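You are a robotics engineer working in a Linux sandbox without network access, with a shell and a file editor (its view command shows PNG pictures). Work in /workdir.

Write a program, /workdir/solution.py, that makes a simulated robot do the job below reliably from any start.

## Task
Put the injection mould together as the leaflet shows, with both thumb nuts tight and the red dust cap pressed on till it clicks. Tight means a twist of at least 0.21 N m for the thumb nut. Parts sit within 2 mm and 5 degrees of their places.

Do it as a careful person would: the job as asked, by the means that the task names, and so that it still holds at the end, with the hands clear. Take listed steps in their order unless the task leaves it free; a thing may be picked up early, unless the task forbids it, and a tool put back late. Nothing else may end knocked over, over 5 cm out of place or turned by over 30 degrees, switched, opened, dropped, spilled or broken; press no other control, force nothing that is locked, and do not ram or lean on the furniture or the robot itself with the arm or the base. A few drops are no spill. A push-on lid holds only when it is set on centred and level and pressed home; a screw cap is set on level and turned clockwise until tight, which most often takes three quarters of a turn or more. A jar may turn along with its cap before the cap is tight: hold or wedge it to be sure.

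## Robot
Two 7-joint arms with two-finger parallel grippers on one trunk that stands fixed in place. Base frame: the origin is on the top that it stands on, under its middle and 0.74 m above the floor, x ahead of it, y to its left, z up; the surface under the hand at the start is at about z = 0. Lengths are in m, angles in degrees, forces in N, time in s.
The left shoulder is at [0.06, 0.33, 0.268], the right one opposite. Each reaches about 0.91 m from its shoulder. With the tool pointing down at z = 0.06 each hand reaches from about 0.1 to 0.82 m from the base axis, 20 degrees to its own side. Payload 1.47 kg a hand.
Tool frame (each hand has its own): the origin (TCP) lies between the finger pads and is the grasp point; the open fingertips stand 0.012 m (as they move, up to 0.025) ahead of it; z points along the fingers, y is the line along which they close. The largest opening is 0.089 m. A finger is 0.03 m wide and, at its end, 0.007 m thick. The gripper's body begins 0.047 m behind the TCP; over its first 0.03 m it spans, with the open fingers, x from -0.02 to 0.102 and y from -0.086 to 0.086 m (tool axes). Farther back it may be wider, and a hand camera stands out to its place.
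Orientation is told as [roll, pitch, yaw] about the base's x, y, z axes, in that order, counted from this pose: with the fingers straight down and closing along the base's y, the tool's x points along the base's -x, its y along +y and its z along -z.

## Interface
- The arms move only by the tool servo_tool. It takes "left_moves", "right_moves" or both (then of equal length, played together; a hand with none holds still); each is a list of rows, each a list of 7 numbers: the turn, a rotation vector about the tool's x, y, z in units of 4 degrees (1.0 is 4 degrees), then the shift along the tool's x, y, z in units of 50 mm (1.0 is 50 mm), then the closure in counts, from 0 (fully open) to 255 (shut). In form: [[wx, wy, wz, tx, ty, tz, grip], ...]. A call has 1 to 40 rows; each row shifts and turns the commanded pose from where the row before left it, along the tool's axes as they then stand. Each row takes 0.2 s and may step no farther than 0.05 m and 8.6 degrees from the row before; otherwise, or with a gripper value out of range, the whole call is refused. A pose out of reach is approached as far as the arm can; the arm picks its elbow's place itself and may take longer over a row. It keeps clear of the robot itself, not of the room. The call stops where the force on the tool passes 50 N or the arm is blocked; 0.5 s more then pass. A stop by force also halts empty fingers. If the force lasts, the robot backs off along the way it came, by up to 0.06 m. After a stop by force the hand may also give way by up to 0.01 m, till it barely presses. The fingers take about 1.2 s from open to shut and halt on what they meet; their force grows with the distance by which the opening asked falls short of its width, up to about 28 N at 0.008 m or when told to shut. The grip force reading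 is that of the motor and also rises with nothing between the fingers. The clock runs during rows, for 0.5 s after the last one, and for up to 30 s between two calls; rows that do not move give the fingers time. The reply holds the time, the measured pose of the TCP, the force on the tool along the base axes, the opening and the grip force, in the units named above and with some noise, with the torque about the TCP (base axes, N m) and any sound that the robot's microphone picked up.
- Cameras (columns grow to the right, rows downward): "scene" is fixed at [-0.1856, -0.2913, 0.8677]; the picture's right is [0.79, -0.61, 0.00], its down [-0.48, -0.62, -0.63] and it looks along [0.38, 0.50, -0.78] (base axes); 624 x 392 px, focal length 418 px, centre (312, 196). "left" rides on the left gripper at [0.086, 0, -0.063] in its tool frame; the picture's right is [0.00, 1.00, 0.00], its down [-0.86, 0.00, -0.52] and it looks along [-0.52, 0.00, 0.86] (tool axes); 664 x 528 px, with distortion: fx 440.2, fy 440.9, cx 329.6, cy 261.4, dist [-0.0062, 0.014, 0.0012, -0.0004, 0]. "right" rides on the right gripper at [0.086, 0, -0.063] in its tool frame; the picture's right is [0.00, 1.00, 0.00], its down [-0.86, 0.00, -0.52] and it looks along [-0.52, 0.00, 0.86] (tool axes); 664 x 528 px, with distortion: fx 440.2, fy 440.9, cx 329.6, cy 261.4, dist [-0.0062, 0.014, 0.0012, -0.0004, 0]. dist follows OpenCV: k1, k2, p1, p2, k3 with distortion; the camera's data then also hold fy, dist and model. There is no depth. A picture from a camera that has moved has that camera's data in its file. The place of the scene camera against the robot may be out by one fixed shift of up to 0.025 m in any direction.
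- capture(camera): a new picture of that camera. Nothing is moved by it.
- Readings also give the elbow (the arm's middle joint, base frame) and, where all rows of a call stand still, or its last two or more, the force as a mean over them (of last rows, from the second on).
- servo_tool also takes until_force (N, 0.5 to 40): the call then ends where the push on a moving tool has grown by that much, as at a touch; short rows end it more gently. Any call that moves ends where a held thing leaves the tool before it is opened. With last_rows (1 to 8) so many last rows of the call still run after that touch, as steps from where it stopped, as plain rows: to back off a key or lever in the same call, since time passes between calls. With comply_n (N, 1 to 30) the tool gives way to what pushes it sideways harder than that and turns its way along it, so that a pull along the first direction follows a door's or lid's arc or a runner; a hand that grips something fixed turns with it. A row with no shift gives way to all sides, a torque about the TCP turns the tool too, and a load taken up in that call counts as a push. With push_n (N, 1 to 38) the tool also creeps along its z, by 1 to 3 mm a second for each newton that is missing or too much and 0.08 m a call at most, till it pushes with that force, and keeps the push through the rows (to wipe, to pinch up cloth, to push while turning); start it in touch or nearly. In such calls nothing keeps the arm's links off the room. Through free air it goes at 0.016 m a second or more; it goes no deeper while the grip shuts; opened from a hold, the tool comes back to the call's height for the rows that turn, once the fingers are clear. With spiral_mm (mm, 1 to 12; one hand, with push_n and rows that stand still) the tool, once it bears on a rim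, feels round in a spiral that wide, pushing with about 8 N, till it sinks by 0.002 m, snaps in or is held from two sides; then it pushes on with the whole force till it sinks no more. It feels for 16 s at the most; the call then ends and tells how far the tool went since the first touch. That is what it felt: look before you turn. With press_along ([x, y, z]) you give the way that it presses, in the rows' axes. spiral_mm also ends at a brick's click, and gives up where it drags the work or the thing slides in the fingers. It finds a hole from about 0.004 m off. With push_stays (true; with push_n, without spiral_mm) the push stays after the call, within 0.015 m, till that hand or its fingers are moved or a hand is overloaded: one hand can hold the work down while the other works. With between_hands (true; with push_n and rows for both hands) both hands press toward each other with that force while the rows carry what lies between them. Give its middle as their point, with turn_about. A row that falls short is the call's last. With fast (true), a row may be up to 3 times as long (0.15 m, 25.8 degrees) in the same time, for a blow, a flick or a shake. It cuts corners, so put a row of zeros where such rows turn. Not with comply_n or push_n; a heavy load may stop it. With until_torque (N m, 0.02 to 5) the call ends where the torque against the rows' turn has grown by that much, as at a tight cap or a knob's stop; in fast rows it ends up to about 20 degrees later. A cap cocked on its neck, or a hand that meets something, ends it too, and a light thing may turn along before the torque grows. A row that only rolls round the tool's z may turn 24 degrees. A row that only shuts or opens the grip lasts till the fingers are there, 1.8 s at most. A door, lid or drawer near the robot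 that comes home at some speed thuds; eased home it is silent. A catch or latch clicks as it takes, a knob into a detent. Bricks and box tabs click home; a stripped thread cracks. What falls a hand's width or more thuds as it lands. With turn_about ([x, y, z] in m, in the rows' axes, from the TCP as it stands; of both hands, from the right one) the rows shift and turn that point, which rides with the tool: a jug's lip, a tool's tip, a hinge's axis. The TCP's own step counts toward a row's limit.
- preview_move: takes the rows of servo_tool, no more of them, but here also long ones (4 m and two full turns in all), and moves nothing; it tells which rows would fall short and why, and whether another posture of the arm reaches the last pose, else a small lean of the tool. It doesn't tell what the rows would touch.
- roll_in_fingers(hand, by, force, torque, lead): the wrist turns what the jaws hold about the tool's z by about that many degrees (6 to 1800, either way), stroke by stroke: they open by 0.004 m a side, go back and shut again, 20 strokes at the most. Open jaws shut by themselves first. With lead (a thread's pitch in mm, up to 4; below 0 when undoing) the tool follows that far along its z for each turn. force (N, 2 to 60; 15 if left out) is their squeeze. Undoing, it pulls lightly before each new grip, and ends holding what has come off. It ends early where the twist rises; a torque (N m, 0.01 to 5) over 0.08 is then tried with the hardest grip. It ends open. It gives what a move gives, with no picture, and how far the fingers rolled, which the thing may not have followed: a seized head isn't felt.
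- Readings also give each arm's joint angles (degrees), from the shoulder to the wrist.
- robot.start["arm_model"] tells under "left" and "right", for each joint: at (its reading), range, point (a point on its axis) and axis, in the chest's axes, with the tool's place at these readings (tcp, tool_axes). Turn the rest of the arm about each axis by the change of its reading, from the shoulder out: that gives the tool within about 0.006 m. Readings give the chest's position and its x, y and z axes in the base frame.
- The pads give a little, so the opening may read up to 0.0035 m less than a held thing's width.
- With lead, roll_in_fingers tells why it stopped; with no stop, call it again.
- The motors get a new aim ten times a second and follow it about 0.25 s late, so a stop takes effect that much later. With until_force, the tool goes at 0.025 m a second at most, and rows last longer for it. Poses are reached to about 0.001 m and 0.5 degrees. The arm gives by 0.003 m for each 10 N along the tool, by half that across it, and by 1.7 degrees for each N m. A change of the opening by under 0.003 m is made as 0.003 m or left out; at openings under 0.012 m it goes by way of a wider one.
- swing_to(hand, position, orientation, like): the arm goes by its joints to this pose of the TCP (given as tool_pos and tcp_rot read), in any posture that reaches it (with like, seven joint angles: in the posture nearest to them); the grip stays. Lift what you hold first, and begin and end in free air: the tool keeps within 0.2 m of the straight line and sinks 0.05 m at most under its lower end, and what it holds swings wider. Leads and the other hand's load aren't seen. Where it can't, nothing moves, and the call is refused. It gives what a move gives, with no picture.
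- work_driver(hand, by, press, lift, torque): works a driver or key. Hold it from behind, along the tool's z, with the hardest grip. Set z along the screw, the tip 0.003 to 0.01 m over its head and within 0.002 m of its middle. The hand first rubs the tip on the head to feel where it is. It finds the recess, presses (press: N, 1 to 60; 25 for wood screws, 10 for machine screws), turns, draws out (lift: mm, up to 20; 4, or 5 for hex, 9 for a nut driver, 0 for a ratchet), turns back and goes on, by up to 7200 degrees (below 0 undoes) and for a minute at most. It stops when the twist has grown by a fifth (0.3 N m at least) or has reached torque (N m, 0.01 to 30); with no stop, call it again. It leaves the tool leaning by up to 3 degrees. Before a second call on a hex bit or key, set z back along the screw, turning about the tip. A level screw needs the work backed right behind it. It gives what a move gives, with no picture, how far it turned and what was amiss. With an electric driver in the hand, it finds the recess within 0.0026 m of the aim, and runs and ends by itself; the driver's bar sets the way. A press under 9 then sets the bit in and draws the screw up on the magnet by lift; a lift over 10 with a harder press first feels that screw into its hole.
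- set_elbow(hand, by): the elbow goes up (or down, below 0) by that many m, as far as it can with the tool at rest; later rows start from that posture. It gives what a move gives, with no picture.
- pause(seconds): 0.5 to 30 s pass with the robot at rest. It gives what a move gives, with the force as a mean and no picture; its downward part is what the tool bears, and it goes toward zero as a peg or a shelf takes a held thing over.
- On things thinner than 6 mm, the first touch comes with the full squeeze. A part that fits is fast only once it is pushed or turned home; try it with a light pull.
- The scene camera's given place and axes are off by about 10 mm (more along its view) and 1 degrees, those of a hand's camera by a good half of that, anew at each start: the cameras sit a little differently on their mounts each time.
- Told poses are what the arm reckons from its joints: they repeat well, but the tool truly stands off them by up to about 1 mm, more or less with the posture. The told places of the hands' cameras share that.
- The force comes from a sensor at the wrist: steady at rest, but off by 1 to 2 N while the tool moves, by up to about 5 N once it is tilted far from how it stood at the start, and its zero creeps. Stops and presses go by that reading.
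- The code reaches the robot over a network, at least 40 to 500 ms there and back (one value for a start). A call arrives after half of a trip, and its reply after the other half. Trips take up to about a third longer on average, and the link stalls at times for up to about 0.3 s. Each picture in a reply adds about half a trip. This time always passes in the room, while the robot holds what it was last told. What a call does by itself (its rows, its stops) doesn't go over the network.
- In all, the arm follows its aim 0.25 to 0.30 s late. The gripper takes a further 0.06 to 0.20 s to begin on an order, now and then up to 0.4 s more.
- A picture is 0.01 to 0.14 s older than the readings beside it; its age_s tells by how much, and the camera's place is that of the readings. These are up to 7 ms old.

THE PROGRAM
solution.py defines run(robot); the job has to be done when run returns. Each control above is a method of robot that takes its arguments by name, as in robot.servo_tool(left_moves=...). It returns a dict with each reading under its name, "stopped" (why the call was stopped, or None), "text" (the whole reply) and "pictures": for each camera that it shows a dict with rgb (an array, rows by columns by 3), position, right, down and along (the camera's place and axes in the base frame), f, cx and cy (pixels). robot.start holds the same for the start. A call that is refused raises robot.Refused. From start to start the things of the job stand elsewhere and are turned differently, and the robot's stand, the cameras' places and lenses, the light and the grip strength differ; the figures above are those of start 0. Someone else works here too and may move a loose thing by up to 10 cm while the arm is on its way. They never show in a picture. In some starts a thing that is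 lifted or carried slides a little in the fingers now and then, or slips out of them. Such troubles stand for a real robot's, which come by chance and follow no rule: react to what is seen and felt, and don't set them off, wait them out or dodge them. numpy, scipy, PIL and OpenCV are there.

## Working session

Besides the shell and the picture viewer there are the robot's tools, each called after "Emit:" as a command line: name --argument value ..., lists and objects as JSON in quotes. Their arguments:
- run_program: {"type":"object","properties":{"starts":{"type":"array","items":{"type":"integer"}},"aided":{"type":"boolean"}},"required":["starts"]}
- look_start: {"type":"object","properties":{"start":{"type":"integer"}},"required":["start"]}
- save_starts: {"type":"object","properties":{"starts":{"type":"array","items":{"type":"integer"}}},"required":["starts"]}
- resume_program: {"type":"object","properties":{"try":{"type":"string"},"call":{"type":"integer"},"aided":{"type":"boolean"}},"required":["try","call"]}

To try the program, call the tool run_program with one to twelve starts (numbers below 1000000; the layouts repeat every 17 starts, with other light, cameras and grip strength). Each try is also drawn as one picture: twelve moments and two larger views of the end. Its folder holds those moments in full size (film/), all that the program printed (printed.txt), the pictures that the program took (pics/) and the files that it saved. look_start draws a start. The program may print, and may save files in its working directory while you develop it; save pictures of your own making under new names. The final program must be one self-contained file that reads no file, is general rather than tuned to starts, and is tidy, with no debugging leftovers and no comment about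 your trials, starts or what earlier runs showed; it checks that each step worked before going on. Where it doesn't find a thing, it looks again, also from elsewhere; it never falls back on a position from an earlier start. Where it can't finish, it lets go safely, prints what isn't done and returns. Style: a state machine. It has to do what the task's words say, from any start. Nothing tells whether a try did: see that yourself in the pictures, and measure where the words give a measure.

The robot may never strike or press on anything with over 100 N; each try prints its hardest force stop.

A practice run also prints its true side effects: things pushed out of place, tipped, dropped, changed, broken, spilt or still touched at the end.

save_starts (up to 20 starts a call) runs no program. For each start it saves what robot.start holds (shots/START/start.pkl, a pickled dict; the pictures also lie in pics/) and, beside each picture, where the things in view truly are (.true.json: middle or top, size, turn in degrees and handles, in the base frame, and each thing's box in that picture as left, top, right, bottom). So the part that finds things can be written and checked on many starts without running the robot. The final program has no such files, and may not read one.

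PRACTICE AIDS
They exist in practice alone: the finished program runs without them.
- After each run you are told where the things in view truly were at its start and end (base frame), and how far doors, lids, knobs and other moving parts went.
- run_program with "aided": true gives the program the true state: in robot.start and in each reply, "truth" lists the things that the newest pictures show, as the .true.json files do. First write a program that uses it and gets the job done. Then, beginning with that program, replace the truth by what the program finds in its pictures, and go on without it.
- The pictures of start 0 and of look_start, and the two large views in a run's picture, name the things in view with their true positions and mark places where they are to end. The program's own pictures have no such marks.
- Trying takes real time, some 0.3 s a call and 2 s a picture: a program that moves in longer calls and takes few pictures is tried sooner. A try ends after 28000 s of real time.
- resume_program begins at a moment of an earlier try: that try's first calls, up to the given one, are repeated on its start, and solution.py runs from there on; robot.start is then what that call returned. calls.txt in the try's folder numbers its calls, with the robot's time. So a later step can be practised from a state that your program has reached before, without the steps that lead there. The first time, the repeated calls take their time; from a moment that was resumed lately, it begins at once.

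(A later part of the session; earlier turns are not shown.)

```bash
cd /workdir && cat src/_head.py src/e_shape.py src/f_search.py src/g_bench.py
```

```text
"""Assemble the injection mould with two arms and their hand cameras.

The program surveys the bench, calibrates both cameras on the mould's base, and then runs a
state machine for each part in the leaflet's order: find it, grasp it, carry it, insert it,
fasten it if need be, and check it in a picture.  A part that has been moved or dropped is
searched for again; one that has fallen over or is out of easy reach is first stood on a free spot.
"""
from collections import Counter
from dataclasses import dataclass
from enum import Enum, auto
from itertools import islice, product

import cv2
import numpy as np
from scipy import ndimage
from scipy.optimize import least_squares
from scipy.spatial.distance import cdist
from scipy.spatial.transform import Rotation
# --------------------------------------------------------------------------
# The things of the job
# --------------------------------------------------------------------------
class Kind:
    """A kind of thing, in mm over its foot: round tiers (radius, low, high) or a slab (x, y, z sizes),
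    further rims (x, y, z, radius) that show as edges, the tilts in degrees at which it can rest, and
    a tilt from which it safely drops back upright."""

    def __init__(self, name, colour, count, tiers=(), slab=None, rims=(), tilts=(0,), sway=0, spacing=1.5):
        self.name, self.colour, self.count, self.spacing = name, colour, count, spacing * MM
        self.tiers, self.tilts, self.sway = np.array(tiers).reshape(-1, 3) * MM, np.radians(tilts), np.radians(sway)
        self.is_round = slab is None
        self.blocks = [((low + high) / 2, (0, 0, (high - low) / 2), radius) for radius, low, high in self.tiers]
        self.grips = [(2 * radius, low, high) for radius, low, high in self.tiers]
        circles = [*np.array(rims).reshape(-1, 4) * MM]
        circles += [(0, 0, z, radius) for radius, *ends in self.tiers for z in ends]
        curves = []
        for x, y, z, radius in circles:
            turns = spin(2, np.linspace(0, 2 * np.pi, int(2 * np.pi * radius / self.spacing), endpoint=False))
            curves.append(((x, y, z) + radius * turns[..., 0], turns[..., 1]))
        if slab:
            half = np.array(slab) / 2 * MM
            self.blocks, self.grips = [(half[2], half, 0.0)], [(2 * half[0], 0.0, 2 * half[2])]
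            corners = half * [(1, 1, 2), (-1, 1, 2), (-1, -1, 2), (1, -1, 2)]
            curves += [self.line(a, b) for a, b in zip(corners, np.roll(corners, 1, 0))]
        self.points, self.tangents = map(np.concatenate, zip(*curves))
        self.hull = np.concatenate([self.points, self.points * (1, 1, 0)] if slab else [self.points])
        self.height = self.points[:, 2].max()
        self.middle = UP * self.height / 2

    def line(self, a, b):
        points = np.linspace(a, b, int(np.linalg.norm(b - a) / self.spacing) + 3)[1:-1]
        return points, np.tile(unit(b - a), (len(points), 1))

    def solids(self, pose):
        return [Solid(pose @ Pose(UP * middle), half, radius) for middle, half, radius in self.blocks]

    def lowest(self, pose):
        return pose.outward(self.hull)[:, 2].min()

    def end_for_end(self, pose):
        return pose @ Pose(2 * self.middle, spin(0, np.pi))

    def resting(self, axes, spot):
        """The pose with given axes that has its middle over a spot and rests at the spot's height."""
        return Pose(lifted(spot - axes @ self.middle, spot[2] - self.lowest(Pose(R=axes))), axes)

    def outline(self, pose, eye, others=()):
        """Points and tangents, in the thing's frame, of the edges that an eye can see."""
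        x, y, _ = pose.inward(eye)
        curves = [(self.points, self.tangents)]
        for radius, low, high in self.tiers:
            for side in (-1, 1):
                grazing = np.arctan2(y, x) + side * np.arccos(radius / max(np.hypot(x, y), radius))
                foot = radius * spin(2, grazing)[:, 0]
                curves.append(self.line(lifted(foot, low), lifted(foot, high)))
        points, tangents = map(np.concatenate, zip(*curves))
        for solid in [*(self.solids(pose) if self.is_round else ()), *others]:
            shown = ~solid.hides(pose.outward(points), eye)
            points, tangents = points[shown], tangents[shown]
        return points, tangents


def mirrored(x, y):
    return sorted({(a * x, b * y) for a in (1, -1) for b in (1, -1)}, reverse=True)


def holes(z, *patterns):
    """Both rims of chamfered holes (x, y, radius, chamfer), mirrored about both axes."""
    return [(*place, z - cut, radius - cut) for x, y, radius, chamfer in patterns
            for place in mirrored(x, y) for cut in sorted({0, chamfer})]


def bores(*circles):
    return [(0, 0, z, radius) for z, radius in circles]


BASE = Kind("mould base", "steel", 1, slab=(72, 200, 30), spacing=3,
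            rims=holes(30, (0, 27, 18.2, 1), (16, 56, 7.2, 1)))
PLATE = Kind("cavity plate", "steel", 1, slab=(58, 200, 20), spacing=2,
             rims=holes(20, (0, 0, 7, 0.8), (0, 27, 4.8, 0.6), (16, 56, 7, 0.8), (0, 83, 5.2, 0.8)))
PILLAR_BLOCK = Kind("pillar block", "white", 1, slab=(44, 179, 16), spacing=2,
                    rims=holes(16, (0, 22.5, 6.8, 0), (0, 67.5, 6.8, 0)))
PIN_BLOCK = Kind("pin block", "white", 1, slab=(44, 140, 16), spacing=2)
INSERT = Kind("core insert", "copper", 2, [(17, 0.8, 18), (12.4, 18, 31)], tilts=(0, 90, 114, 180), sway=25,
              rims=bores((32, 11.4), (32, 5.1), (0, 4.2)))
PIN = Kind("core pin", "black", 2, [(4, 1, 43)], rims=bores((44, 2.9), (0, 2.9)), tilts=(0, 90), spacing=1)
PILLAR = Kind("guide pillar", "steel", 4, [(6, 1.8, 40.2)], rims=bores((42, 4.2), (0, 4.2)), tilts=(0, 90),
              spacing=1)
NUT = Kind("thumb nut", "brass", 2, [(8, 0, 7), (14, 7.5, 17.3)], tilts=(0, 52, 90, 180), sway=8,
           rims=bores((18, 13.6), (18, 4.2), (0, 4.2)))
BUSH = Kind("sprue bush", "brass", 1, [(5.9, 1.5, 19.5), (10.9, 19.6, 39)], tilts=(0, 90, 180),
            rims=bores((40, 9.9), (0, 4.5)))
RING = Kind("locating ring", "black", 1, [(18.9, 0, 10)], rims=bores((10, 12), (0, 12)), tilts=(0, 90), sway=32)
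CAP = Kind("dust cap", "red", 1, [(13.9, 0, 11.5)], rims=bores((12.5, 13), (0, 11.3)), tilts=(0, 90), sway=32)
SLABS = (PLATE, PILLAR_BLOCK, PIN_BLOCK)
ROUND_PARTS = (CAP, INSERT, BUSH, NUT, RING, PIN, PILLAR)
EITHER_END_UP = (PIN, PILLAR, RING)
PIN_SUNK = 11 * MM


@dataclass(eq=False)
class Thing:
    kind: Kind
    pose: Pose

    @property
    def middle(self):
        return self.pose.outward(self.kind.middle)

    @property
    def solids(self):
        return self.kind.solids(self.pose)

    def is_like(self, other):
        return (self.kind is other.kind and np.linalg.norm(self.middle - other.middle) < 0.01
                and abs(self.pose.tilt - other.pose.tilt) < 0.2)


@dataclass(eq=False)
class Seat:
    """A part's place in the mould's frame, with the heights of its foot where it enters, where it
    comes to rest and where it is home, and the least height of the fingertips over its foot."""
    kind: Kind
    x: float
    y: float
    entry: float
    rest: float
    home: float
    tip: float

    def pose(self, base, z):
        return base @ Pose((self.x, self.y, z))


def leaflet_order():
    steps = [(INSERT, (0, 27), 30, 12, 12, 20), (PIN, (0, 27), 44, 12, 12, 34),
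             (PILLAR, (16, 56), 30, 12, 12, 27), (PLATE, (0, 0), 66, 30, 30, 3),
             (NUT, (0, 83), 66, 58, 50, 5), (BUSH, (0, 0), 50, 30.5, 30.5, 23),
             (RING, (0, 0), 71, 50, 50, 2), (CAP, (0, 0), 71, 62, 60.5, 2)]
    return [Seat(kind, *np.array([*place, *heights]) * MM)
            for kind, pattern, *heights in steps for place in mirrored(*pattern)]
# --------------------------------------------------------------------------
# Finding and measuring things in pictures
# --------------------------------------------------------------------------
CELL = 2.5 * MM
GROUND = square(0.85, CELL)[300:640] + (0.0, 0.05, 0.0)
NO_SHIFT = np.zeros((1, 3))
LEVEL, HEIGHT, FLAT, FREE = (0, 1), (2,), (0, 1, 5), (0, 1, 2, 3, 4, 5)


def support(kind, pose, view, others=(), shifts=NO_SHIFT):
    """For each shift of a pose: how well a picture bears its outline out, and the share of it in sight."""
    points, tangents = kind.outline(pose, view.camera.p, others)
    if not len(points):
        return np.zeros((2, len(shifts)))
    unhidden = len(points) / len(kind.outline(pose, view.camera.p)[0]) if others else 1.0
    points, tangents = pose.outward(points), tangents @ pose.R.T
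    normals = view.normals(points, tangents)[1]
    weights = 1 - (tangents * unit(points - view.camera.p)).sum(1) ** 2
    points = points + shifts[:, None]
    pixels = view.project(points)
    seen = view.sees(points, pixels)
    agreement = (view.at(view.field, pixels) * (normals @ (1, -1j)) ** 2).real
    return np.array([(agreement * seen) @ weights / np.maximum(seen @ weights, 1), seen.mean(1) * unhidden])


def evidence(kind, pose, views, others=()):
    """How well some views together bear a pose out: near 0 for chance, near 1 for a perfect match."""
    agreement, seen = np.array([support(kind, pose, view, others)[:, 0] for view in views]).reshape(-1, 2).T
    return (agreement * seen).sum() / (seen.sum() + 0.05)


def colour_share(kind, pose, views, others):
    """How much of the surface just inside a thing's outline shows the colour of its kind."""
    shown = []
    for view in views:
        points = pose.outward(kind.outline(pose, view.camera.p, others)[0] * (0.8, 0.8, 1))
        pixels = view.project(points)
        shown += view.at(view.shows(kind.colour), pixels)[view.sees(points, pixels)].tolist()
    return np.mean(shown) if shown else 0.0


def fit(kind, pose, views, freedoms, others=(), reaches=(4, 2)):
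    """Shift and turn a pose along some of the base's six freedoms till its outline lies on the edges."""
    def match(view, reach):
        points, tangents = kind.outline(pose, view.camera.p, others)
        pixels, normals = view.normals(pose.outward(points), tangents @ pose.R.T)
        seen = view.sees(pose.outward(points), pixels)
        if not seen.any():
            return []
        return [(view, points[seen], normals[seen], *view.edges_near(pixels[seen], normals[seen], reach))]

    def moved(x):
        six = np.zeros(6)
        six[list(freedoms)] = x
        axes = Rotation.from_rotvec(six[3:] * 0.01).as_matrix() @ pose.R
        return Pose(pose.p + six[:3] * MM + (pose.R - axes) @ kind.middle, axes)

    def misses(x):
        placed = moved(x)
        return np.concatenate([0.1 * x] + [
            clearness * ((view.project(placed.outward(points)) - edges) * normals).sum(1)
            for view, points, normals, edges, clearness in matches])

    for reach in reaches:
        matches = [found for view in views for found in match(view, reach)]
        pose = moved(least_squares(misses, np.zeros(len(freedoms)), loss="cauchy", f_scale=reach / 6, ftol=1e-4).x)
    return pose


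def best_shift(kind, pose, views, shifts, others=()):
    shifts = shifts.reshape(-1, 3)
    total = sum(support(kind, pose, view, others, shifts).prod(0) for view in views)
    return pose.shifted(shifts[np.argmax(total)])


def clear_views(kind, pose, views, others, share):
    """The four nearest views that have a given share of a thing in sight."""
    views = sorted(views, key=lambda view: np.linalg.norm(view.camera.p - pose.p))
    return [view for view in views if support(kind, pose, view, others)[1, 0] > share][:4]


def settle(kind, pose, views, others=(), reach=6 * MM):
    """The best fitting pose at the same height near a guess, and the evidence for it."""
    views = clear_views(kind, pose, views, others, 0.25)
    if not views:
        return pose, 0.0
    pose = best_shift(kind, pose, views, square(reach, max(0.7 * MM, reach / 16)), others)
    if kind.is_round and abs(pose.R[2, 2]) > 0.9:
        pose = fit(kind, pose, views, LEVEL, others, (3, 2))
    else:
        pose = fit(kind, pose, views, FLAT, others, (8, 6, 4, 2))
    return pose, evidence(kind, pose, views, others)


def gauge_height(kind, guess, views, others, below, above):
    """The best fitting pose below or above a guess, or slightly aside, and the evidence for it."""
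    aside = np.linspace(-1.5 * MM, 1.5 * MM, 7)[:, None] * unit(np.cross(UP, views[0].camera.p - guess.p))
    pose = best_shift(kind, guess, views, np.arange(-below, above, 0.25 * MM)[:, None, None] * UP + aside, others)
    if kind.is_round:
        poses = [fit(kind, fit(kind, pose, views, HEIGHT, others), views, LEVEL, others)]
    else:
        poses = [fit(kind, start, views, FLAT + HEIGHT, others, (10, 8, 6, 4, 2)) for start in (guess, pose)]
    return max(((pose, evidence(kind, pose, views, others)) for pose in poses), key=lambda pair: pair[1])


def is_hollow_up(pose, views, others):
    """Whether the cap lies on its back: its outline is the same, but it is darker within its rim."""
    top, ring = pose.outward(CAP.middle) + CAP.middle, spin(2, HEADINGS)[..., 0]
    shades = [np.subtract(*(view.at(tone_of(view.rgb)[..., 0], view.project(top + radius * ring))
                            for radius in (12.4 * MM, 9.5 * MM)))
              for view in clear_views(CAP, pose, views, others, 0.25)]
    return bool(shades) and np.median(shades) > 0.18


def likely_poses(kind, tilt, views, ground):
    """Poses, best first, at which a thing resting at some tilt would cover a patch of its colour."""
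    is_lying = abs(np.cos(tilt)) < 0.9
    rest = kind.resting(spin(1, tilt), np.zeros(3))
    level = rest.outward(kind.middle)[2] if is_lying else kind.height
    shown, seen = colour_votes(views, kind.colour, ground + UP * level)
    headings = np.radians(range(0, 360, 12) if is_lying else [0] if kind.is_round else range(0, 180, 4))
    stencil = square(np.linalg.norm(kind.points, axis=1).max() + 0.012, CELL) + UP * (level - 2 * MM)
    scores = []
    for heading in headings:
        gap = gap_to(kind.solids(Pose(R=spin(2, heading)) @ rest), stencil[..., None, :], 0.0)
        inside, around = gap <= 0, (gap > 2 * MM) & (gap < 10 * MM)
        scores.append(cv2.filter2D(shown / (seen + 0.3), -1, inside / inside.sum() - 0.6 * around / around.sum()))
    score, turn = np.max(scores, 0), np.argmax(scores, 0)
    peaks = np.argwhere((score == ndimage.maximum_filter(score, 9)) & (score > 0.15))
    return [Pose(ground[i, j], spin(2, headings[turn[i, j]])) @ rest
            for i, j in sorted(peaks, key=lambda peak: -score[tuple(peak)])]


def sight_base(guess, view):
    """The base as one picture of an uncalibrated camera shows it, and the evidence for it."""
    found = [best_shift(BASE, guess.raised(height), [view], square(0.036, 2 * MM)) for height in (-0.01, 0, 0.01)]
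    found = [fit(BASE, pose, [view], FREE, reaches=(10, 8, 4, 2, 2)) for pose in found]
    return max(((pose, support(BASE, pose, view).prod()) for pose in found), key=lambda pair: pair[1])


def find_mount(views, found):
    """The camera mount and the pose of the base that explain where each view alone shows the base,
    and the mean miss in pixels."""
    spots = BASE.points[::8]
    shown = [view.project(pose.outward(spots)) for view, pose in zip(views, found)]
    seen = [view.sees(pose.outward(spots), pixels) for view, pose, pixels in zip(views, found, shown)]

    def unpack(x):
        return (CAMERA_MOUNT.nudged(x[:6] * np.repeat([0.006, 0.008], 3)),
                Pose(lifted(found[0].p[:2] + 0.05 * x[6:8], 0), spin(2, found[0].heading + 0.1 * x[8])))

    def misses(x):
        mount, pose = unpack(x)
        return np.concatenate([x] + [0.3 * (view.project(pose.outward(spots), view.tool @ mount) - pixels)[ok].ravel()
                                     for view, pixels, ok in zip(views, shown, seen)])

    solution = least_squares(misses, np.zeros(9), loss="soft_l1")
    return *unpack(solution.x), np.abs(solution.fun[9:]).mean() / 0.3
# --------------------------------------------------------------------------
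# What is known about the bench
# --------------------------------------------------------------------------
WORK_REACH, WORK_DEPTH = 0.65, 0.68
NEAREST_BACKDROP = 0.31
UNSEEN_MARGIN = 0.12
SEATED_WITHIN = 3.5 * MM


def least_evidence(kind):
    """Bright steel mirrors the bench, so a pillar's outline is fainter than the others."""
    return 0.42 if kind is PILLAR else 0.52 if kind.is_round else 0.62


class Bench:
    def __init__(self):
        self.base = None
        self.loose, self.refuted, self.fitted = [], [], {}
        self.bare = np.zeros(GROUND.shape[:2], bool)
        self.front = -0.1
        self.backdrop = Backdrop(GROUND[0, ::4, 1], foot=NEAREST_BACKDROP, wall=WORK_DEPTH - UNSEEN_MARGIN)

    @property
    def things(self):
        return [*self.loose, *self.fitted.values()]

    def missing(self, kind):
        return kind.count - sum(thing.kind is kind for thing in self.things)

    def is_home(self, seat):
        return seat in self.fitted and np.isclose(self.fitted[seat].pose.p[2], seat.home)

    def seat_part(self, seat, height):
        self.fitted[seat] = Thing(seat.kind, seat.pose(self.base, height))

    def forget(self, thing):
        self.loose = [other for other in self.loose if other is not thing]
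        self.fitted = {seat: other for seat, other in self.fitted.items() if other is not thing}

    def solids(self, without=None):
        """Everything that stands on the bench, but for one thing."""
        solids = ROBOT_FEET + BASE.solids(self.base)
        for side in (-1, 1):
            stud, tab, nipple = (self.base @ Pose(np.array(place) * MM) for place in (
                (0, side * 83, 48), (0, side * 110, 5), (46, side * 64, 15)))
            solids += [Solid(stud, (0, 0, 0.018), 0.004), Solid(tab, (0.012, 0.011, 0.005)),
                       Solid(nipple, (0.011, 0.006, 0.006))]
        return solids + [solid for thing in self.things if thing is not without for solid in thing.solids]

    def slabs(self):
        return [thing for thing in [Thing(BASE, self.base)] + self.things if not thing.kind.is_round]

    def level_under(self, thing):
        """The height of the flat top on which a thing would rest."""
        return max([0.0] + [slab.pose.p[2] + slab.kind.height for slab in self.slabs() if thing.kind.is_round
                            and slab.solids[0].distance(lifted(thing.middle, slab.middle[2])) < 0])

    def free_spots(self):
        """Roomy spots on the bench that both hands reach with ease, the best first."""
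        middle = lifted((self.base.p[0] + 0.04, 0), 0)
        spots = (square(0.3, 0.025) + middle).reshape(-1, 3)
        room = gap_to(self.solids() + [self.backdrop], spots[:, None], 0.0)
        to_robot = cdist(spots[:, :2], [solid.pose.p[:2] for solid in ROBOT_FEET]).min(1)
        cost = np.linalg.norm(spots - middle, axis=1) + 6 * np.maximum(0.09 - room, 0)
        return spots[[i for i in cost.argsort() if room[i] > 0.045 and to_robot[i] > 0.22 and spots[i, 0] > 0.15]]

    def find_base(self, views):
        sights = [sight_base(guess, view) for guess in likely_poses(BASE, 0.0, views, GROUND)[:4]
                  for view in clear_views(BASE, guess, views, (), 0.7)]
        pose, score = max(sights, key=lambda pair: pair[1], default=(None, 0.0))
        if score > least_evidence(BASE):
            self.base = Pose(lifted(pose.p, 0), spin(2, wrap(pose.heading, np.pi)))

    def map_edges(self, views):
        """Find where the bare bench ends toward the robot and toward the back.
        Beyond its ends, more distance is kept from the wall, for what may stand out from it."""
        self.bare |= ndimage.binary_opening(colour_votes(views, "bench", GROUND)[0] > 0, np.ones((3, 3)))
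        self.bare |= gap_to(self.solids(), GROUND[..., None, :], 0.0) < 0.012
        patches = ndimage.label(self.bare)[0]
        depth = GROUND[..., 0]
        bare = (patches == np.bincount(patches[self.bare]).argmax()) & (depth < WORK_DEPTH)
        wide = ndimage.maximum_filter(ndimage.minimum_filter(~bare, 37), 37)
        foot = np.where(wide & (depth > NEAREST_BACKDROP), depth, WORK_DEPTH).min(0)
        on_bench = bare.mean(0) > 0.1
        wall = foot.max() - UNSEEN_MARGIN * ~on_bench
        foot = ndimage.minimum_filter1d(np.where(on_bench, foot, wall), 5)
        self.backdrop = Backdrop(GROUND[0, ::4, 1], foot[::4], wall[::4])
        self.front = GROUND[np.argmax(bare.mean(1) > 0.3), 0, 0]

    def has_room_for(self, thing, others):
        middle = thing.middle
        return (gap_to(others, middle[None], 0.0) > 0.003 and abs(middle[1] - self.base.p[1]) < WORK_REACH
                and middle[0] > self.front + 0.01
                and (not thing.kind.is_round or self.backdrop.distance(middle) > 0.008))

    def sightings(self, kind, tilt, level, views, ground):
        """Pairs of evidence and thing for a kind that rests at some tilt and height."""
        others = self.solids()
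        sunk = PIN_SUNK if kind is PIN and np.isclose(level, PIN_BLOCK.height) and not tilt else 0.0
        things = [Thing(kind, guess) for guess in likely_poses(kind, tilt, views, ground + UP * (level - sunk))]
        things = (thing for thing in things
                  if abs(self.level_under(thing) - level) < MM and self.has_room_for(thing, others))
        found = []
        for thing in islice(things, 50 if kind in (PIN, PILLAR) else 8):
            turns = [0.0]
            if np.sin(tilt) > 0.1 and kind not in (PIN, PILLAR):
                turns = HEADINGS[::3]
            guesses = [kind.resting(spin(2, turn) @ thing.pose.R, lifted(thing.middle, level - sunk)) for turn in turns]
            thing.pose, score = max((settle(kind, guess, views, others) for guess in guesses), key=lambda pair: pair[1])
            if kind is CAP and not tilt and is_hollow_up(thing.pose, views, others):
                thing.pose = kind.end_for_end(thing.pose)
            if len(clear_views(kind, thing.pose, views, others, 0.55)) > 1:
                found.append((score - 0.15 * sum(thing.is_like(other) for other in self.refuted), thing))
        return found

    def accept(self, found):
        """Add the best borne out of some sightings for as long as things of their kind are missing.
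        An upright outline is the simplest and fits most easily, so the others get a head start."""
        for score, thing in sorted(found, key=lambda pair: -pair[0] - 0.08 * (pair[1].pose.tilt > 0.2)):
            if (self.missing(thing.kind) and score > least_evidence(thing.kind)
                    and self.has_room_for(thing, self.solids())):
                self.loose.append(thing)

    def find_standing(self, kind, views):
        """Look for things where they normally stand: on the bench, and the pins in their block."""
        self.accept(self.sightings(kind, 0.0, PIN_BLOCK.height if kind is PIN else 0.0, views, GROUND))

    def find_anywhere(self, kind, views):
        """Look for things in every way that they can rest, on the bench and on what has a flat top."""
        grounds = [(0.0, GROUND)] + [(slab.pose.p[2] + slab.kind.height, square(0.12, CELL) + lifted(slab.pose.p, 0))
                                     for slab in self.slabs() if kind.is_round]
        self.accept([found for level, ground in grounds for tilt in kind.tilts
                     for found in self.sightings(kind, tilt, level, views, ground)])

    def find_in_seat(self, seat, views):
        """Look for a part in a seat; one that has not gone down into it counts as loose."""
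        kind, others = seat.kind, self.solids()
        views = clear_views(kind, seat.pose(self.base, seat.home), views, others, 0.25)
        if not views:
            return
        guess = seat.pose(views[0].arm.base, seat.home)
        pose, score = gauge_height(kind, guess, views, others, 2 * MM, seat.entry - seat.home + 2 * MM)
        if colour_share(kind, pose, views, others) < 0.2 or np.linalg.norm((pose.p - guess.p)[:2]) > SEATED_WITHIN:
            return
        if pose.p[2] < seat.rest + 5 * MM and score > 0.85 * least_evidence(kind):
            self.seat_part(seat, seat.rest)
        elif score > least_evidence(kind):
            self.loose.append(Thing(kind, pose))

    def refresh(self, thing, view):
        """Measure a thing again from close by, or forget it if it is not there."""
        pose, score = settle(thing.kind, thing.pose, [view], self.solids(thing), 8 * MM)
        if score > 0.8 * least_evidence(thing.kind):
            thing.pose = pose
        else:
            self.refuted.append(thing)
            self.forget(thing)

    def forget_gone(self, things, views, share):
        """Forget those of some things whose place is in sight by a given share and plainly empty."""
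        for thing in things:
            others = self.solids(thing)
            near = [view for view in clear_views(thing.kind, thing.pose, views, others, share)
                    if np.linalg.norm(view.camera.p - thing.middle) < 0.4]
            if near and settle(thing.kind, thing.pose, near, others, 3 * MM)[1] < 0.6 * least_evidence(thing.kind):
                self.forget(thing)
```

```bash
cd /workdir && cat src/b_room.py src/c_arm.py src/d_view.py; cat t50.py; cat mk.sh tail.py drop2.py
```

```text
# --------------------------------------------------------------------------
# The gripper's shape, obstacles, and paths between postures
# --------------------------------------------------------------------------
FULL_OPENING = 0.0887
PAD_HALF_WIDTH, PAD_LENGTH = 0.015, 0.037
CLUTTER_Z = 0.095
TRAVEL_Z = 0.105
CHANCE = np.random.default_rng(0)
BODY_BALLS = LINK_BALLS[-1][[0, 1, 2, 3, 4, -3, -2, -1]]


def tip_reach(opening):
    """How far the fingertips stand ahead of the TCP; the fingers swing on 55 mm links."""
    return 0.055 * np.sqrt(1 - ((opening / 2 - 0.0089) / 0.055) ** 2) - 0.030


def gripper_balls(opening):
    """Balls (x, y, z, radius) that outline the fingers, the body and the camera, in tool axes."""
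    pad, tip = opening / 2 / MM, tip_reach(opening) / MM
    balls = [(x, side * (pad + out), tip - back, radius)
             for side in (-1, 1)
             for out, back, radius in ((3.5, 2.5, 3.5), (3.5, 8, 3.5), (3.5, 14, 3.5), (7, 24, 7),
                                       (7, 34, 7), (7, 44, 7), (16, 52, 12), (24, 66, 16))
             for x in np.linspace(radius - 15.5, 15.5 - radius, 5)]
    return np.concatenate([np.array(balls) * MM, BODY_BALLS + (0, 0, 0, 8 * MM)])


class Solid:
    """An obstacle: a box with half sizes along its frame's axes, its outline grown by a radius."""

    def __init__(self, pose, half, radius=0.0):
        self.pose, self.half, self.radius = pose, np.array(half, float), radius

    def distance(self, points):
        d = np.abs(self.pose.inward(points)) - self.half
        side = (np.linalg.norm(np.maximum(d[..., :2], 0), axis=-1)
                + np.minimum(d[..., :2].max(-1), 0) - self.radius)
        return (np.hypot(np.maximum(side, 0), np.maximum(d[..., 2], 0))
                + np.minimum(np.maximum(side, d[..., 2]), 0))

    def hides(self, points, eye):
        """Whether the solid lies between each point and an eye."""
        start = self.pose.inward(points)
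        way = self.pose.inward(eye) - start + 1e-12
        reach = self.half + (self.radius, self.radius, 0) - 0.1 * MM
        cuts = np.stack([(-reach - start) / way, (reach - start) / way])
        enter, leave = np.maximum(cuts.min(0).max(-1), 0), np.minimum(cuts.max(0).min(-1), 1)
        if not self.radius:
            return enter < leave
        nearest = np.clip(-(start * way)[..., :2].sum(-1) / (way[..., :2] ** 2).sum(-1), enter, leave)
        return (enter < leave) & (np.linalg.norm((start + nearest[..., None] * way)[..., :2], axis=-1) < reach[0])


ROBOT_FEET = [Solid(Pose((x, y, height / 2)), (0, 0, height / 2), radius) for x, y, radius, height in (
    (0.06, 0.33, 0.064, 0.012), (0.06, 0.33, 0.047, 0.2), (0.06, -0.33, 0.064, 0.012),
    (0.06, -0.33, 0.047, 0.2), (0.0, 0.0, 0.053, 0.1))]


class Backdrop:
    """What stands at the back of the bench: leaflets that lean away from their foot, and a wall."""

    def __init__(self, ys, foot, wall):
        self.ys, self.foot, self.wall = ys, foot, wall

    def distance(self, points):
        x, y, z = np.moveaxis(points, -1, 0)[..., None]
        ahead = np.minimum((self.foot - x) * np.cos(np.pi / 6) + np.minimum(z, 0.3) / 2, self.wall - x)
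        return np.sqrt((np.maximum(ahead, 0) ** 2 + (y - self.ys) ** 2).min(-1))


def gap_to(solids, centres, radii):
    """Least gap between balls (on the last axis but one) and some solids."""
    gap = np.full(centres.shape[:-2], np.inf)
    for solid in solids:
        gap = np.minimum(gap, (solid.distance(centres) - radii).min(-1))
    return gap


def at_travel_height(tool, balls):
    """A tool pose raised, if need be, till all that it carries passes over the things on the bench."""
    return tool.raised(max(TRAVEL_Z - (tool.outward(balls[:, :3])[:, 2] - balls[:, 3]).min(), 0))


def arm_clearance(hand, q, other_q, backdrop):
    """Least gap, for postures q, to the robot and, but for the gripper, to the backdrop and the parts."""
    links = (LINK_OF_BALL >= 2) & (LINK_OF_BALL < 6)
    balls, radii = arm_balls(hand, q)[:, links], BALL_RADIUS[links]
    return np.minimum.reduce([robot_clearance(hand, q, other_q), gap_to([backdrop], balls, radii),
                              (balls[..., 2] - radii).min(1) - 0.05])


def posture_cost(q, clearance):
    """Low for a plain elbow-up posture that is well clear of the robot and of the joints' ends."""
    return (0.25 * np.abs(q[:, 2]) + 0.5 * np.abs(q[:, 4]) + 0.5 * np.maximum(np.abs(q[:, 0]) - 2, 0)
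            + 8 * np.maximum(0.2 - joint_room(q), 0) + 60 * np.maximum(0.05 - clearance, 0))


def best_posture(hand, poses, other_q, backdrop, start=None):
    """The first of the cheapest run of like postures through poses that follow each other, and the cost,
    which includes the way there from a posture to start from, if one is given."""
    runs, cost = None, None
    for pose in poses:
        q = postures(hand, pose)
        q = q[(np.abs(q[:, [2, 4]]).max(1) < 1.4) & (q[:, 5] > 0.2)]
        clearance = arm_clearance(hand, q, other_q, backdrop) if len(q) else np.zeros(0)
        q, clearance = q[clearance > 0.02], clearance[clearance > 0.02]
        if not len(q):
            return None, np.inf
        if runs is None:
            runs, cost = q[:, None], posture_cost(q, clearance)
            continue
        change = cdist(runs[:, -1], q)
        nearest = change.argmin(1)
        step = change.min(1)
        cost = np.maximum(cost, posture_cost(q, clearance)[nearest]) + 0.2 * step
        cost[step > 1.2] = np.inf
        runs = np.concatenate([runs, q[nearest, None]], axis=1)
    if start is not None:
        cost += 0.15 * np.linalg.norm(runs[:, 0] - start, axis=1)
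    return runs[cost.argmin(), 0], cost.min()


def plan_swing(hand, start, goal, other_q, backdrop, load):
    """Postures to swing through from start to goal, clear of everything.  A load is carried in short,
    and so gentle, swings and not much higher than it has to be."""
    carried = np.concatenate([LINK_BALLS[-1], gripper_balls(FULL_OPENING)[2::5], load])
    ends = np.array([start, goal])
    headroom, stride = (0.04, 0.07) if len(load) else (np.inf, np.inf)
    ceiling = link_frames(hand, ends)[-1][0][:, 2].max() + headroom

    def margins(q):
        p, R = link_frames(hand, q)[-1]
        balls = p[:, None] + carried[:, :3] @ R.transpose(0, 2, 1)
        return np.stack([arm_clearance(hand, q, other_q, backdrop) - 0.045,
                         gap_to([backdrop], balls, carried[:, 3]) - 0.03,
                         gap_to(ROBOT_FEET, balls, carried[:, 3]) - 0.015,
                         (balls[..., 2] - carried[:, 3]).min(1) - CLUTTER_Z,
                         ceiling - p[:, 2], 0.1 * (-R[:, 2, 2] - 0.7)], 1)

    lacking = np.minimum(margins(ends), 0) - 0.003

    def line(a, b):
        return np.linspace(a, b, int(np.abs(b - a).max() / 0.08) + 3)

    def is_clear(a, b):
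        q = line(a, b)
        nearness = np.clip(2 - cdist(q, ends, "chebyshev") / 0.5, 0, 1)
        return (margins(q) >= (nearness[..., None] * lacking).min(1)).all()

    def legs(a, b):
        p = link_frames(hand, line(a, b))[-1][0]
        straight = np.linspace(p[0], p[-1], len(p))
        if (np.linalg.norm(p - straight, axis=1).max() < 0.1 and p[:, 2].min() > p[[0, -1], 2].min() - 0.02
                and np.linalg.norm(np.diff(p, axis=0), axis=1).sum() < stride):
            return [b]
        return legs(a, (a + b) / 2) + legs((a + b) / 2, b)

    trees = [[(start, None)], [(goal, None)]]
    path = [start, goal] if is_clear(start, goal) else None
    for attempt in range(600):
        if path:
            return [q for a, b in zip(path, path[1:]) for q in legs(a, b)]
        ceiling += 0.25 * MM
        mix, spread = CHANCE.uniform(0, 1), 0.15 + min(attempt / 200, 0.6)
        q = start + mix * (goal - start) + spread * CHANCE.normal(size=7)
        q[[2, 4, 5]] = 0.3 * q[2], 0.3 * q[4], np.pi - q[1] - q[3]
        if joint_room(q) < 0.05 or margins(q[None]).min() < 0:
            continue
        joined = []
        for tree in trees:
            near = sorted(tree, key=lambda node: np.linalg.norm(node[0] - q))[:3]
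            parent = next((node for node in near if is_clear(node[0], q)), None)
            if parent is not None:
                tree.append((q, parent))
                joined.append(tree[-1])
        if len(joined) == 2:
            halves = [[], []]
            for half, node in zip(halves, joined):
                while node is not None:
                    half.append(node[0])
                    node = node[1]
            path = halves[0][::-1] + halves[1][1:]
    return None
# --------------------------------------------------------------------------
# One arm: readings, moves and its camera
# --------------------------------------------------------------------------
CAMERA_MOUNT = Pose([0.0861, 0.0, -0.063], spin(2, np.pi / 2) @ spin(0, np.radians(-31.15)))
PARKED = {"left": np.radians([135, 15, 0, 80, 0, 85, 0]), "right": np.radians([-135, 15, 0, 80, 0, 85, 0])}


class Setback(Exception):
    """A step did not work out; the state machine decides what to try next."""


class Arm:
    def __init__(self, robot, hand, heard):
        self.robot, self.hand, self.heard = robot, hand, heard
        self.mount = CAMERA_MOUNT
        self.bench_tone = None
        self.base = None
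        self.counts = 0.0
        self.note(robot.start)
        self.aim = self.pose

    def note(self, reply):
        """Take the arm's state from a reply."""
        def read(name):
            return np.array(reply[f"{self.hand}_{name}"], float)

        turn = Rotation.from_euler("xyz", read("tcp_rot"), degrees=True).as_matrix()
        self.pose = Pose(read("tool_pos"), turn @ DOWNWARD)
        self.q = np.radians(read("joint angles")) * JOINT_SIGN[self.hand]
        self.opening = float(read("opening"))
        self.stopped, self.text = reply["stopped"], reply["text"]
        self.listen(reply)

    def listen(self, reply):
        if reply.get("heard"):
            self.heard.append(str(reply["heard"]))

    def rows(self, goals, step):
        """Servo rows that lead along straight lines from the commanded pose through the goals."""
        rows, at = [], self.aim
        for goal in goals:
            turn = Rotation.from_matrix(at.R.T @ goal.R).as_rotvec()
            count = int(max(np.linalg.norm(goal.p - at.p) / step, np.linalg.norm(turn) / 0.1)) + 1
            for k in range(count):
                axes = at.R @ Rotation.from_rotvec(turn * k / count).as_matrix()
                shift = axes.T @ (goal.p - at.p) / count
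                rows.append([*np.degrees(turn / count) / 4, *shift / 0.05, self.counts])
            at = goal
        return [[float(value) for value in row] for row in rows]

    def can_follow(self, *goals):
        reply = self.robot.preview_move(**{f"{self.hand}_moves": self.rows(goals, 0.03)})
        self.listen(reply)
        return "fall short" not in reply["text"]

    def move(self, *goals, step=0.025, rest=0, **options):
        """Move straight through the goals; True if nothing stopped the move."""
        rows = self.rows(goals, step) + [[0.0] * 6 + [self.counts]] * rest
        self.note(self.robot.servo_tool(**{f"{self.hand}_moves": rows}, **options))
        self.aim = self.pose if self.stopped or "push_n" in options else goals[-1]
        return not self.stopped

    def grip(self, opening):
        self.counts = float(np.clip(255 * (1 - opening / FULL_OPENING), 0, 255))
        self.move(self.aim)

    def swing(self, q):
        p, R = (part[0] for part in link_frames(self.hand, q[None])[-1])
        self.note(self.robot.swing_to(
            hand=self.hand, position=p.tolist(),
            orientation=Rotation.from_matrix(R @ DOWNWARD).as_euler("xyz", degrees=True).tolist(),
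            like=np.degrees(q * JOINT_SIGN[self.hand]).tolist()))
        self.aim = self.pose if self.stopped else Pose(p, R)
        return not self.stopped

    def roll(self, **options):
        """Turn what lies between the jaws, stroke by stroke; the jaws end open."""
        self.note(self.robot.roll_in_fingers(hand=self.hand, **options))
        self.aim = self.pose
        self.counts = 255 * (1 - self.opening / FULL_OPENING)

    def wait(self):
        self.note(self.robot.pause(seconds=0.5))

    def look(self):
        """A picture with the arm at rest."""
        self.wait()
        reply = self.robot.capture(camera=self.hand)
        self.listen(reply)
        return View(self, reply["pictures"][self.hand])
# --------------------------------------------------------------------------
# Pictures: projection, edges and colours
# --------------------------------------------------------------------------
TONE_MIX = np.array([[1 / 3, 1 / 3, 1 / 3], [1, 0, -1], [-0.5, 1, -0.5]], np.float32)
EDGE_WEIGHT = np.array([1.0, 2.0, 2.0], np.float32)
EDGE_FLOOR = 0.02

# Ranges of lightness, warmth and greenness against the bench top's.
COLOURS = {
    "bench": [(-1.0, 0.5), (-0.08, 0.1), (-0.05, 0.05)],
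    "steel": [(-0.8, 1.2), (-0.5, -0.14), (-0.15, 0.05)],
    "white": [(-0.1, 0.8), (-0.19, -0.07), (-0.06, 0.03)],
    "black": [(-2.5, -0.15), (-0.6, -0.15), (-0.15, 0.05)],
    "copper": [(-2.0, 1.0), (0.15, 0.85), (-0.17, 0.06)],
    "brass": [(-2.0, 1.0), (0.25, 1.4), (0.08, 0.5)],
    "red": [(-2.0, 1.0), (0.2, 1.4), (-0.9, -0.2)],
}


def tone_of(rgb):
    """Lightness, warmth and greenness on a log scale, so that shade and colour cast only shift them."""
    return cv2.transform(cv2.log(rgb.astype(np.float32) + 15), TONE_MIX)


def edge_field(tone):
    """Edge directions as doubled angles in complex numbers, of size near 1 on a clear edge."""
    tone = cv2.GaussianBlur(tone, (0, 0), 1.0) * EDGE_WEIGHT
    slope = (cv2.Sobel(tone, -1, 1, 0) + 1j * cv2.Sobel(tone, -1, 0, 1)) / 8
    return ((slope ** 2).sum(2) / ((np.abs(slope) ** 2).sum(2) + EDGE_FLOOR ** 2)).astype(np.complex64)


class View:
    """A picture of a hand's camera, rid of distortion, with the pose of the tool that carries it."""

    def __init__(self, arm, picture):
        self.arm, self.tool, self.opening = arm, arm.pose, arm.opening
        self.focal = np.array([picture["f"], picture.get("fy", picture["f"])])
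        self.centre = np.array([picture["cx"], picture["cy"]])
        self.size = np.array(picture["rgb"].shape[1::-1])
        lens = np.array([[self.focal[0], 0, self.centre[0]], [0, self.focal[1], self.centre[1]], [0, 0, 1]])
        maps = cv2.initUndistortRectifyMap(lens, np.array(picture.get("dist", np.zeros(5)), float), None,
                                           lens, self.size.tolist(), cv2.CV_32FC1)
        self.rgb = cv2.remap(np.ascontiguousarray(picture["rgb"]), *maps, cv2.INTER_CUBIC,
                             borderMode=cv2.BORDER_REPLICATE)
        self.field = edge_field(tone_of(self.rgb))
        self.mount_camera()

    def mount_camera(self):
        """Place the camera by its arm's mount; mark the pixels of the fingers with 1, the border with 2."""
        self.camera = self.tool @ self.arm.mount
        self.cover = np.zeros(self.size[::-1], np.uint8)
        pad, tip = self.opening / 2, tip_reach(self.opening)
        for side in (-1, 1):
            corners = [(x, side * (pad + out * MM), tip - back * MM) for x in (-0.017, 0.017)
                       for out, back in ((-1, -1), (9, -1), (20, 18), (42, 50), (-4, 50))]
            pixels = self.project(self.tool.outward(corners)).astype(np.int32)
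            cv2.fillConvexPoly(self.cover, cv2.convexHull(pixels), 1)
        cv2.rectangle(self.cover, (0, 0), (self.size - 1).tolist(), 2, 5)

    def project(self, points, camera=None):
        local = (camera or self.camera).inward(points)
        return local[..., :2] / np.maximum(local[..., 2:], 1e-3) * self.focal + self.centre

    def at(self, image, pixels):
        column, row = np.moveaxis(np.clip(np.rint(pixels), 0, self.size - 1).astype(int), -1, 0)
        return image[row, column]

    def sees(self, points, pixels):
        """Whether points lie in the picture and not behind a finger."""
        cover = self.at(self.cover, pixels)
        between = np.abs((points - self.tool.p) @ self.tool.R[:, 1]) < self.opening / 2 - 0.5 * MM
        return (cover == 0) | ((cover == 1) & between)

    def usual_tone(self):
        return np.median(tone_of(self.rgb)[self.cover == 0], axis=0)

    def shows(self, colour):
        """The pixels that have a colour."""
        low, high = (np.array(COLOURS[colour]).T + self.arm.bench_tone).astype(np.float32)
        return cv2.inRange(tone_of(cv2.blur(self.rgb, (3, 3))), low, high) > 0

    def normals(self, points, tangents):
        """The pixels of points on a curve, and the curve's normals there."""
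        pixels = self.project(points)
        along = unit(self.project(points + 0.1 * MM * tangents) - pixels)
        return pixels, along[..., ::-1] * (1, -1)

    def edges_near(self, pixels, normals, reach):
        """The clearest edge across each normal within some pixels, and how clear it is."""
        offsets = np.arange(-reach - 3, reach + 3.01, 0.5)
        places = pixels[:, None] + offsets[:, None] * normals[:, None]
        aside = normals[:, None, ::-1] * (1, -1)
        profile = tone_of(np.mean([cv2.remap(self.rgb, (places + k * aside).astype(np.float32), None,
                                             cv2.INTER_LINEAR, borderMode=cv2.BORDER_REPLICATE)
                                   for k in (-1, 0, 1)], axis=0))
        slope = 2 * ndimage.gaussian_filter1d(profile * EDGE_WEIGHT, 1.6, axis=1, order=1)
        slope, offsets = np.linalg.norm(slope, axis=2)[:, 5:-5], offsets[6:-6]
        before, here, after = slope[:, :-2], slope[:, 1:-1], slope[:, 2:]
        clearness = here / (here + 2 * EDGE_FLOOR) * (here >= before) * (here >= after)
        best = np.arange(len(pixels)), (clearness * (1 - 0.5 * (offsets / reach) ** 2)).argmax(1)
        between = 0.25 * (before - after) / np.minimum(before - 2 * here + after, -1e-9)
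        return pixels + (offsets[best[1]] + np.clip(between[best], -0.5, 0.5))[:, None] * normals, clearness[best]


def colour_votes(views, colour, points):
    """How many views show a colour at each of some points, and how many see the point."""
    shown, seen = np.zeros((2, *points.shape[:-1]), np.float32)
    for view in views:
        pixels = view.project(points)
        sees = view.sees(points, pixels) & (np.linalg.norm(points - view.camera.p, axis=-1) < 0.6)
        shown += sees & view.at(view.shows(colour), pixels)
        seen += sees
    return shown, seen
from vd import *
from collections import defaultdict
NAMES=[f'015_start{i}' for i in (17,18,20,21,22,23,24,25,26,27,28)]+['016_start19','016_start31','016_start33']
CASES=[(PIN,90),(PIN,90),(PILLAR,90),(PILLAR,90),(PILLAR,90),(BUSH,90),(NUT,0),(NUT,180),(NUT,52),(CAP,0),(CAP,180),(RING,0),(INSERT,0),(INSERT,114)]
def cases(name,n):
    r=Job10(name);rng=np.random.default_rng(int(name[9:]));order=leaflet_order()
    for j in range(n):
        kind,tilt=CASES[j%len(CASES)];si=next(i for i,s in enumerate(order) if s.kind is kind)
        ks=[k for k,sn in enumerate(r.snaps) if sn['state']=='APPROACH' and sn['seat']==si]
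        if not ks: continue
        b=r.bench(ks[0]);seat=r.seats[si];b.forget(next(t for t in b.loose if t.kind is kind))
        solids=b.solids()+[b.backdrop]
        for _ in range(200):
            p=lifted(b.base.p[:2]+rng.uniform((-0.18,-0.35),(0.2,0.35)),0);hd=rng.uniform(-np.pi,np.pi)
            way=spin(2,hd+np.pi/2)[:,0]*rng.choice((1,-1));pose=kind.resting(spin(2,hd)@spin(1,np.radians(tilt)),p)
            pts=lambda q:q.outward(np.concatenate([kind.hull[::2],kind.hull[::2]*(1,1,0.5),kind.hull[::2]*(1,1,0.25),kind.hull[::2]*(1,1,0.75)]))
            if gap_to(solids,pts(pose),0.0)<0.005 or b.level_under(Thing(kind,pose))>0: continue
            gone=0
            while (g:=gap_to(solids,pts(pose),0.0))>0.0004 and gone<0.1: pose=pose.shifted(way*g);gone+=g
            if gone<0.1 and pose.p[0]>0.02: break
        hit=min(range(len(solids)),key=lambda i:solids[i].distance(pts(pose)).min())
        what='backdrop' if hit==len(solids)-1 else 'foot' if hit<5 else 'base' if hit<12 else [t for t in b.things for s in t.solids][hit-12].kind.name
        if tilt==90 and kind.is_round and what in('base','cavity plate','pin block','pillar block','backdrop') and rng.random()<0.7:
            # it swings round toward the wall after the first touch
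            P=pts(pose);c=P[solids[hit].distance(P).argmin()];sgn=np.sign(np.cross(pose.outward(kind.middle)-c,way)[2])
            for _ in range(int(rng.uniform(5,80))):
                q=Pose(c)@Pose(R=spin(2,sgn*np.radians(1)))@Pose(-c)@pose
                for _ in range(3): q=q.shifted(-way*max(0.0003-gap_to(solids,pts(q),0.0),0))
                if gap_to(solids,pts(q),0.0)<0 or np.linalg.norm(q.outward(pose.inward(c))-c)>0.004: break
                pose=q
        th=Thing(kind,pose);b.loose.append(th);yield b,th,seat,what,j
def f(name):
    out=[]
    for b,th,seat,what,j in cases(name,28):
        P=Planner(b);t0=time.time();plan=P.grasp([th],seat);how='own'
        if not plan and hasattr(P,'make_room'): plan=P.make_room([th]);how='room'
        out.append((th.kind.name,what,how if plan else 'NONE',name,j,th.middle.round(3),round(time.time()-t0,1)))
    return out
if __name__=='__main__':
    res=sum(par(f,NAMES),[]);pickle.dump(res,open('tmp/t50.pkl','wb'));T=defaultdict(Counter)
    for r in res: T[r[0]][r[2]]+=1;T['@'+r[1]][r[2]]+=1;T['all'][r[2]]+=1
    for k in sorted(T): print(k,dict(T[k]))
    print('cpu',np.percentile([r[-1] for r in res],[50,90,100]))
    print(Counter((r[0],r[1]) for r in res if r[2]=='NONE').most_common())
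cd /workdir; sh build.sh
if [ "$1" = final ]; then cp core.py solution.py; else cat core.py tail.py $2 > solution.py; fi
python3 -c "import solution"


# ---- development only: logging and recording ----
import sys, pickle, time, traceback, os
np.set_printoptions(suppress=True, precision=1, linewidth=200)
KINDS = {k.name: k for k in (*SLABS, *ROUND_PARTS)}
class Spy:
    def __init__(s, robot): s.r = robot; s.start = robot.start; s.Refused = robot.Refused; s.n = 0; s.t = 0; s.truth = None; s.job = None
    def __getattr__(s, n):
        def f(**kw):
            s.n += 1
            try: r = getattr(s.r, n)(**kw)
            except s.Refused as e: print('   REFUSED', s.n, n, str(e)[:200]); raise
            s.t = r.get('time_s', s.t); s.last = r
            if n == 'capture':
                a = s.job.arms[kw['camera']]; s.truth = r.get('truth')
                s.job.recs.append(dict({k: v for k, v in r['pictures'][a.hand].items() if k != 'rgb'}, call=s.n, hand=a.hand, p=a.pose.p, R=a.pose.R, q=a.q, opening=a.opening, truth=s.truth, tag=s.job.tag))
            if r.get('heard'): print('   HEARD', s.n, n, r['heard'])
            if n == 'preview_move' and 'fall short' in r['text']: print('   PREVIEW', r['text'][:250].replace('\n', ' '))
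            opts = {k: v for k, v in kw.items() if k in ('push_n', 'until_force', 'by')}
            if r.get('stopped') or 'push_n' in kw or n == 'roll_in_fingers':
                h = s.job.arm.hand; j = s.job
                print('   call', s.n, n, opts, (r.get('stopped') or '')[:75], 'tcp', (np.array(r[h + '_tool_pos']) - (j.arm.base.p if j.arm.base else 0)) * 1e3, 'F', r[h + '_contact_force'],
                      [l[:110] for l in r['text'].split('chest axes')[-1].split('\n')[1:] if not l.startswith('stopped') and 'truth' not in l])
            return r
        return f
def desc(r):
    R = r.tool.R; return f"{r.hand} hd {np.degrees(np.arctan2(R[0,1],-R[1,1])):.0f} lean {np.degrees(np.arctan2(-R[2,0],-R[2,2])):.0f} c {r.cost:.2f}"
def pack(t): return t.kind.name, t.pose.p, t.pose.R
_gauge, _settle = gauge_height, settle
def gauge_height(kind, pose, views, *a):
    p, s = _gauge(kind, pose, views, *a); print('   gauge', kind.name, len(views), (p.p - pose.p) * 1e3, '%.2f' % s); return p, s
class DevJob(Job):
    def __init__(s, robot):
        super().__init__(robot); robot.job = s; s.recs = []; s.snaps = []; s.tag = ''
        for st in State:
            if st is not State.DONE: setattr(s, st.name.lower(), s.logged(st, getattr(s, st.name.lower())))
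    def snap(s, st):
        b = s.bench
        s.snaps.append(dict(state=st.name, call=s.robot.n, rec=len(s.recs), seat=s.seats.index(s.seat) if s.seat else None, hand=s.arm.hand, loose=[pack(t) for t in b.loose],
            fitted={s.seats.index(k): pack(t) for k, t in b.fitted.items()}, base=b.base and (b.base.p, b.base.R), front=b.front, bare=np.packbits(b.bare), backdrop=dict(b.backdrop.__dict__),
            arms={h: dict(mount=(a.mount.p, a.mount.R), base=a.base and (a.base.p, a.base.R), bench_tone=a.bench_tone, counts=a.counts) for h, a in s.arms.items()}))
    def vs_truth(s, kind, middle):
        ts = [t for t in s.robot.truth or [] if t['name'] == kind.name]
        if not ts: return ''
        t = min(ts, key=lambda t: np.linalg.norm(t['centre'] - middle)); return f" | truth-est {(t['centre'] - middle) * 1e3} tilt {t['tilt']}"
    def logged(s, st, f):
        def g():
            s.tag = st.name.lower() + ' ' + (s.seat.kind.name if s.seat else ''); s.snap(st); t0 = time.process_time(); before = list(s.bench.loose)
            if st is not State.CHOOSE: print(f'{s.robot.n} {s.robot.t:.0f}s pic{len(s.recs)} {st.name}')
            nxt = f()
            if st is State.CHOOSE and nxt is State.APPROACH: print(f'== {s.seat.kind.name} {s.thing.middle * 1e3} tilt {np.degrees(s.thing.pose.tilt):.0f} {desc(s.reach)} {"" if s.hold.seat else "SHIFT"} cpu {time.process_time() - t0:.0f}')
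            if st is State.CALIBRATE: print('  ', [(a.base.p[:2] * 1e3, np.degrees(a.base.heading).round(2), (a.mount.p - CAMERA_MOUNT.p) * 1e3) for a in s.arms.values()])
            if st in (State.TAKE_STOCK, State.SEARCH): print('   new', ' '.join(f'{t.kind.name}{t.middle * 1e3}/{np.degrees(t.pose.tilt):.0f}' for t in s.bench.loose if t not in before), 'gone', [t.kind.name for t in before if t not in s.bench.loose], 'missing', [k for k in KINDS if s.bench.missing(KINDS[k])], f'cpu {time.process_time() - t0:.0f}')
            if st is State.APPROACH and s.robot.truth: print('  ', s.vs_truth(s.thing.kind, s.thing.middle))
            if st in (State.GRASP, State.CARRY): print('   held', s.hold.pose.p * 1e3, 'open %.1f' % (s.arm.opening * 1e3), desc(s.reach), s.vs_truth(s.hold.kind, s.held_pose().outward(s.hold.kind.middle)))
            if st is State.VERIFY and s.robot.truth: print('  ', s.vs_truth(s.seat.kind, s.bench.fitted[s.seat].middle))
            return nxt
        return g
def run(robot, Class=None):
    real = sys.stdout; sys.stdout = open('log.txt', 'w', buffering=1); job = (Class or DevJob)(Spy(robot))
    try: job.run()
    except Exception: traceback.print_exc(file=sys.stdout); raise
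    finally:
        pickle.dump(dict(recs=job.recs, snaps=job.snaps, base=job.bench.base and job.bench.base.p), open('data.pkl', 'wb'))
        sys.stdout = real; print(open('log.txt').read().strip().split('\n')[-1], 'setbacks', sum(job.setbacks.values()))

RNG = np.random.default_rng()
CHANCES = {INSERT: 0.4, PIN: 0.5, PILLAR: 0.35, NUT: 0.4, BUSH: 0.6, RING: 0.6, CAP: 0.6, PLATE: 0.3}
class DropJob(DevJob):
    tried = set()
    def carry(s):
        arm = s.arm
        if s.seat not in s.tried:
            s.tried.add(s.seat)
            if RNG.random() < CHANCES[s.hold.kind] and s.hold.seat:
                goal = s.hold.seat.pose(s.bench.base, 0).p; far = RNG.uniform(0.0, 1.0) ** 1.5 * np.linalg.norm((arm.pose.p - goal)[:2]) + 0.001
                def swing(q):
                    ok = Arm.swing(arm, q)
                    if ok and np.linalg.norm((arm.pose.p - goal)[:2]) < far + 0.01:
                        del arm.swing
                        a = RNG.uniform(-3.1, 3.1); g = arm.aim.shifted(0.012 * np.array([np.cos(a), np.sin(a), 0])) @ Pose(R=spin(0, RNG.uniform(-0.1, 0.1)) @ spin(1, RNG.uniform(-0.1, 0.1)))
                        arm.counts = max(255 * (1 - (s.hold.width + 0.008) / FULL_OPENING), 0); arm.move(g, step=0.003, rest=2)
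                        print('   DROP', s.hold.kind.name, (arm.pose.p - s.bench.base.p) * 1e3); arm.stopped = 'the held thing left the tool'; return False
                    return ok
                arm.swing = swing
        try: return Job.carry(s)
        finally: arm.__dict__.pop('swing', None)
_run = run
def run(robot): _run(robot, DropJob)
```

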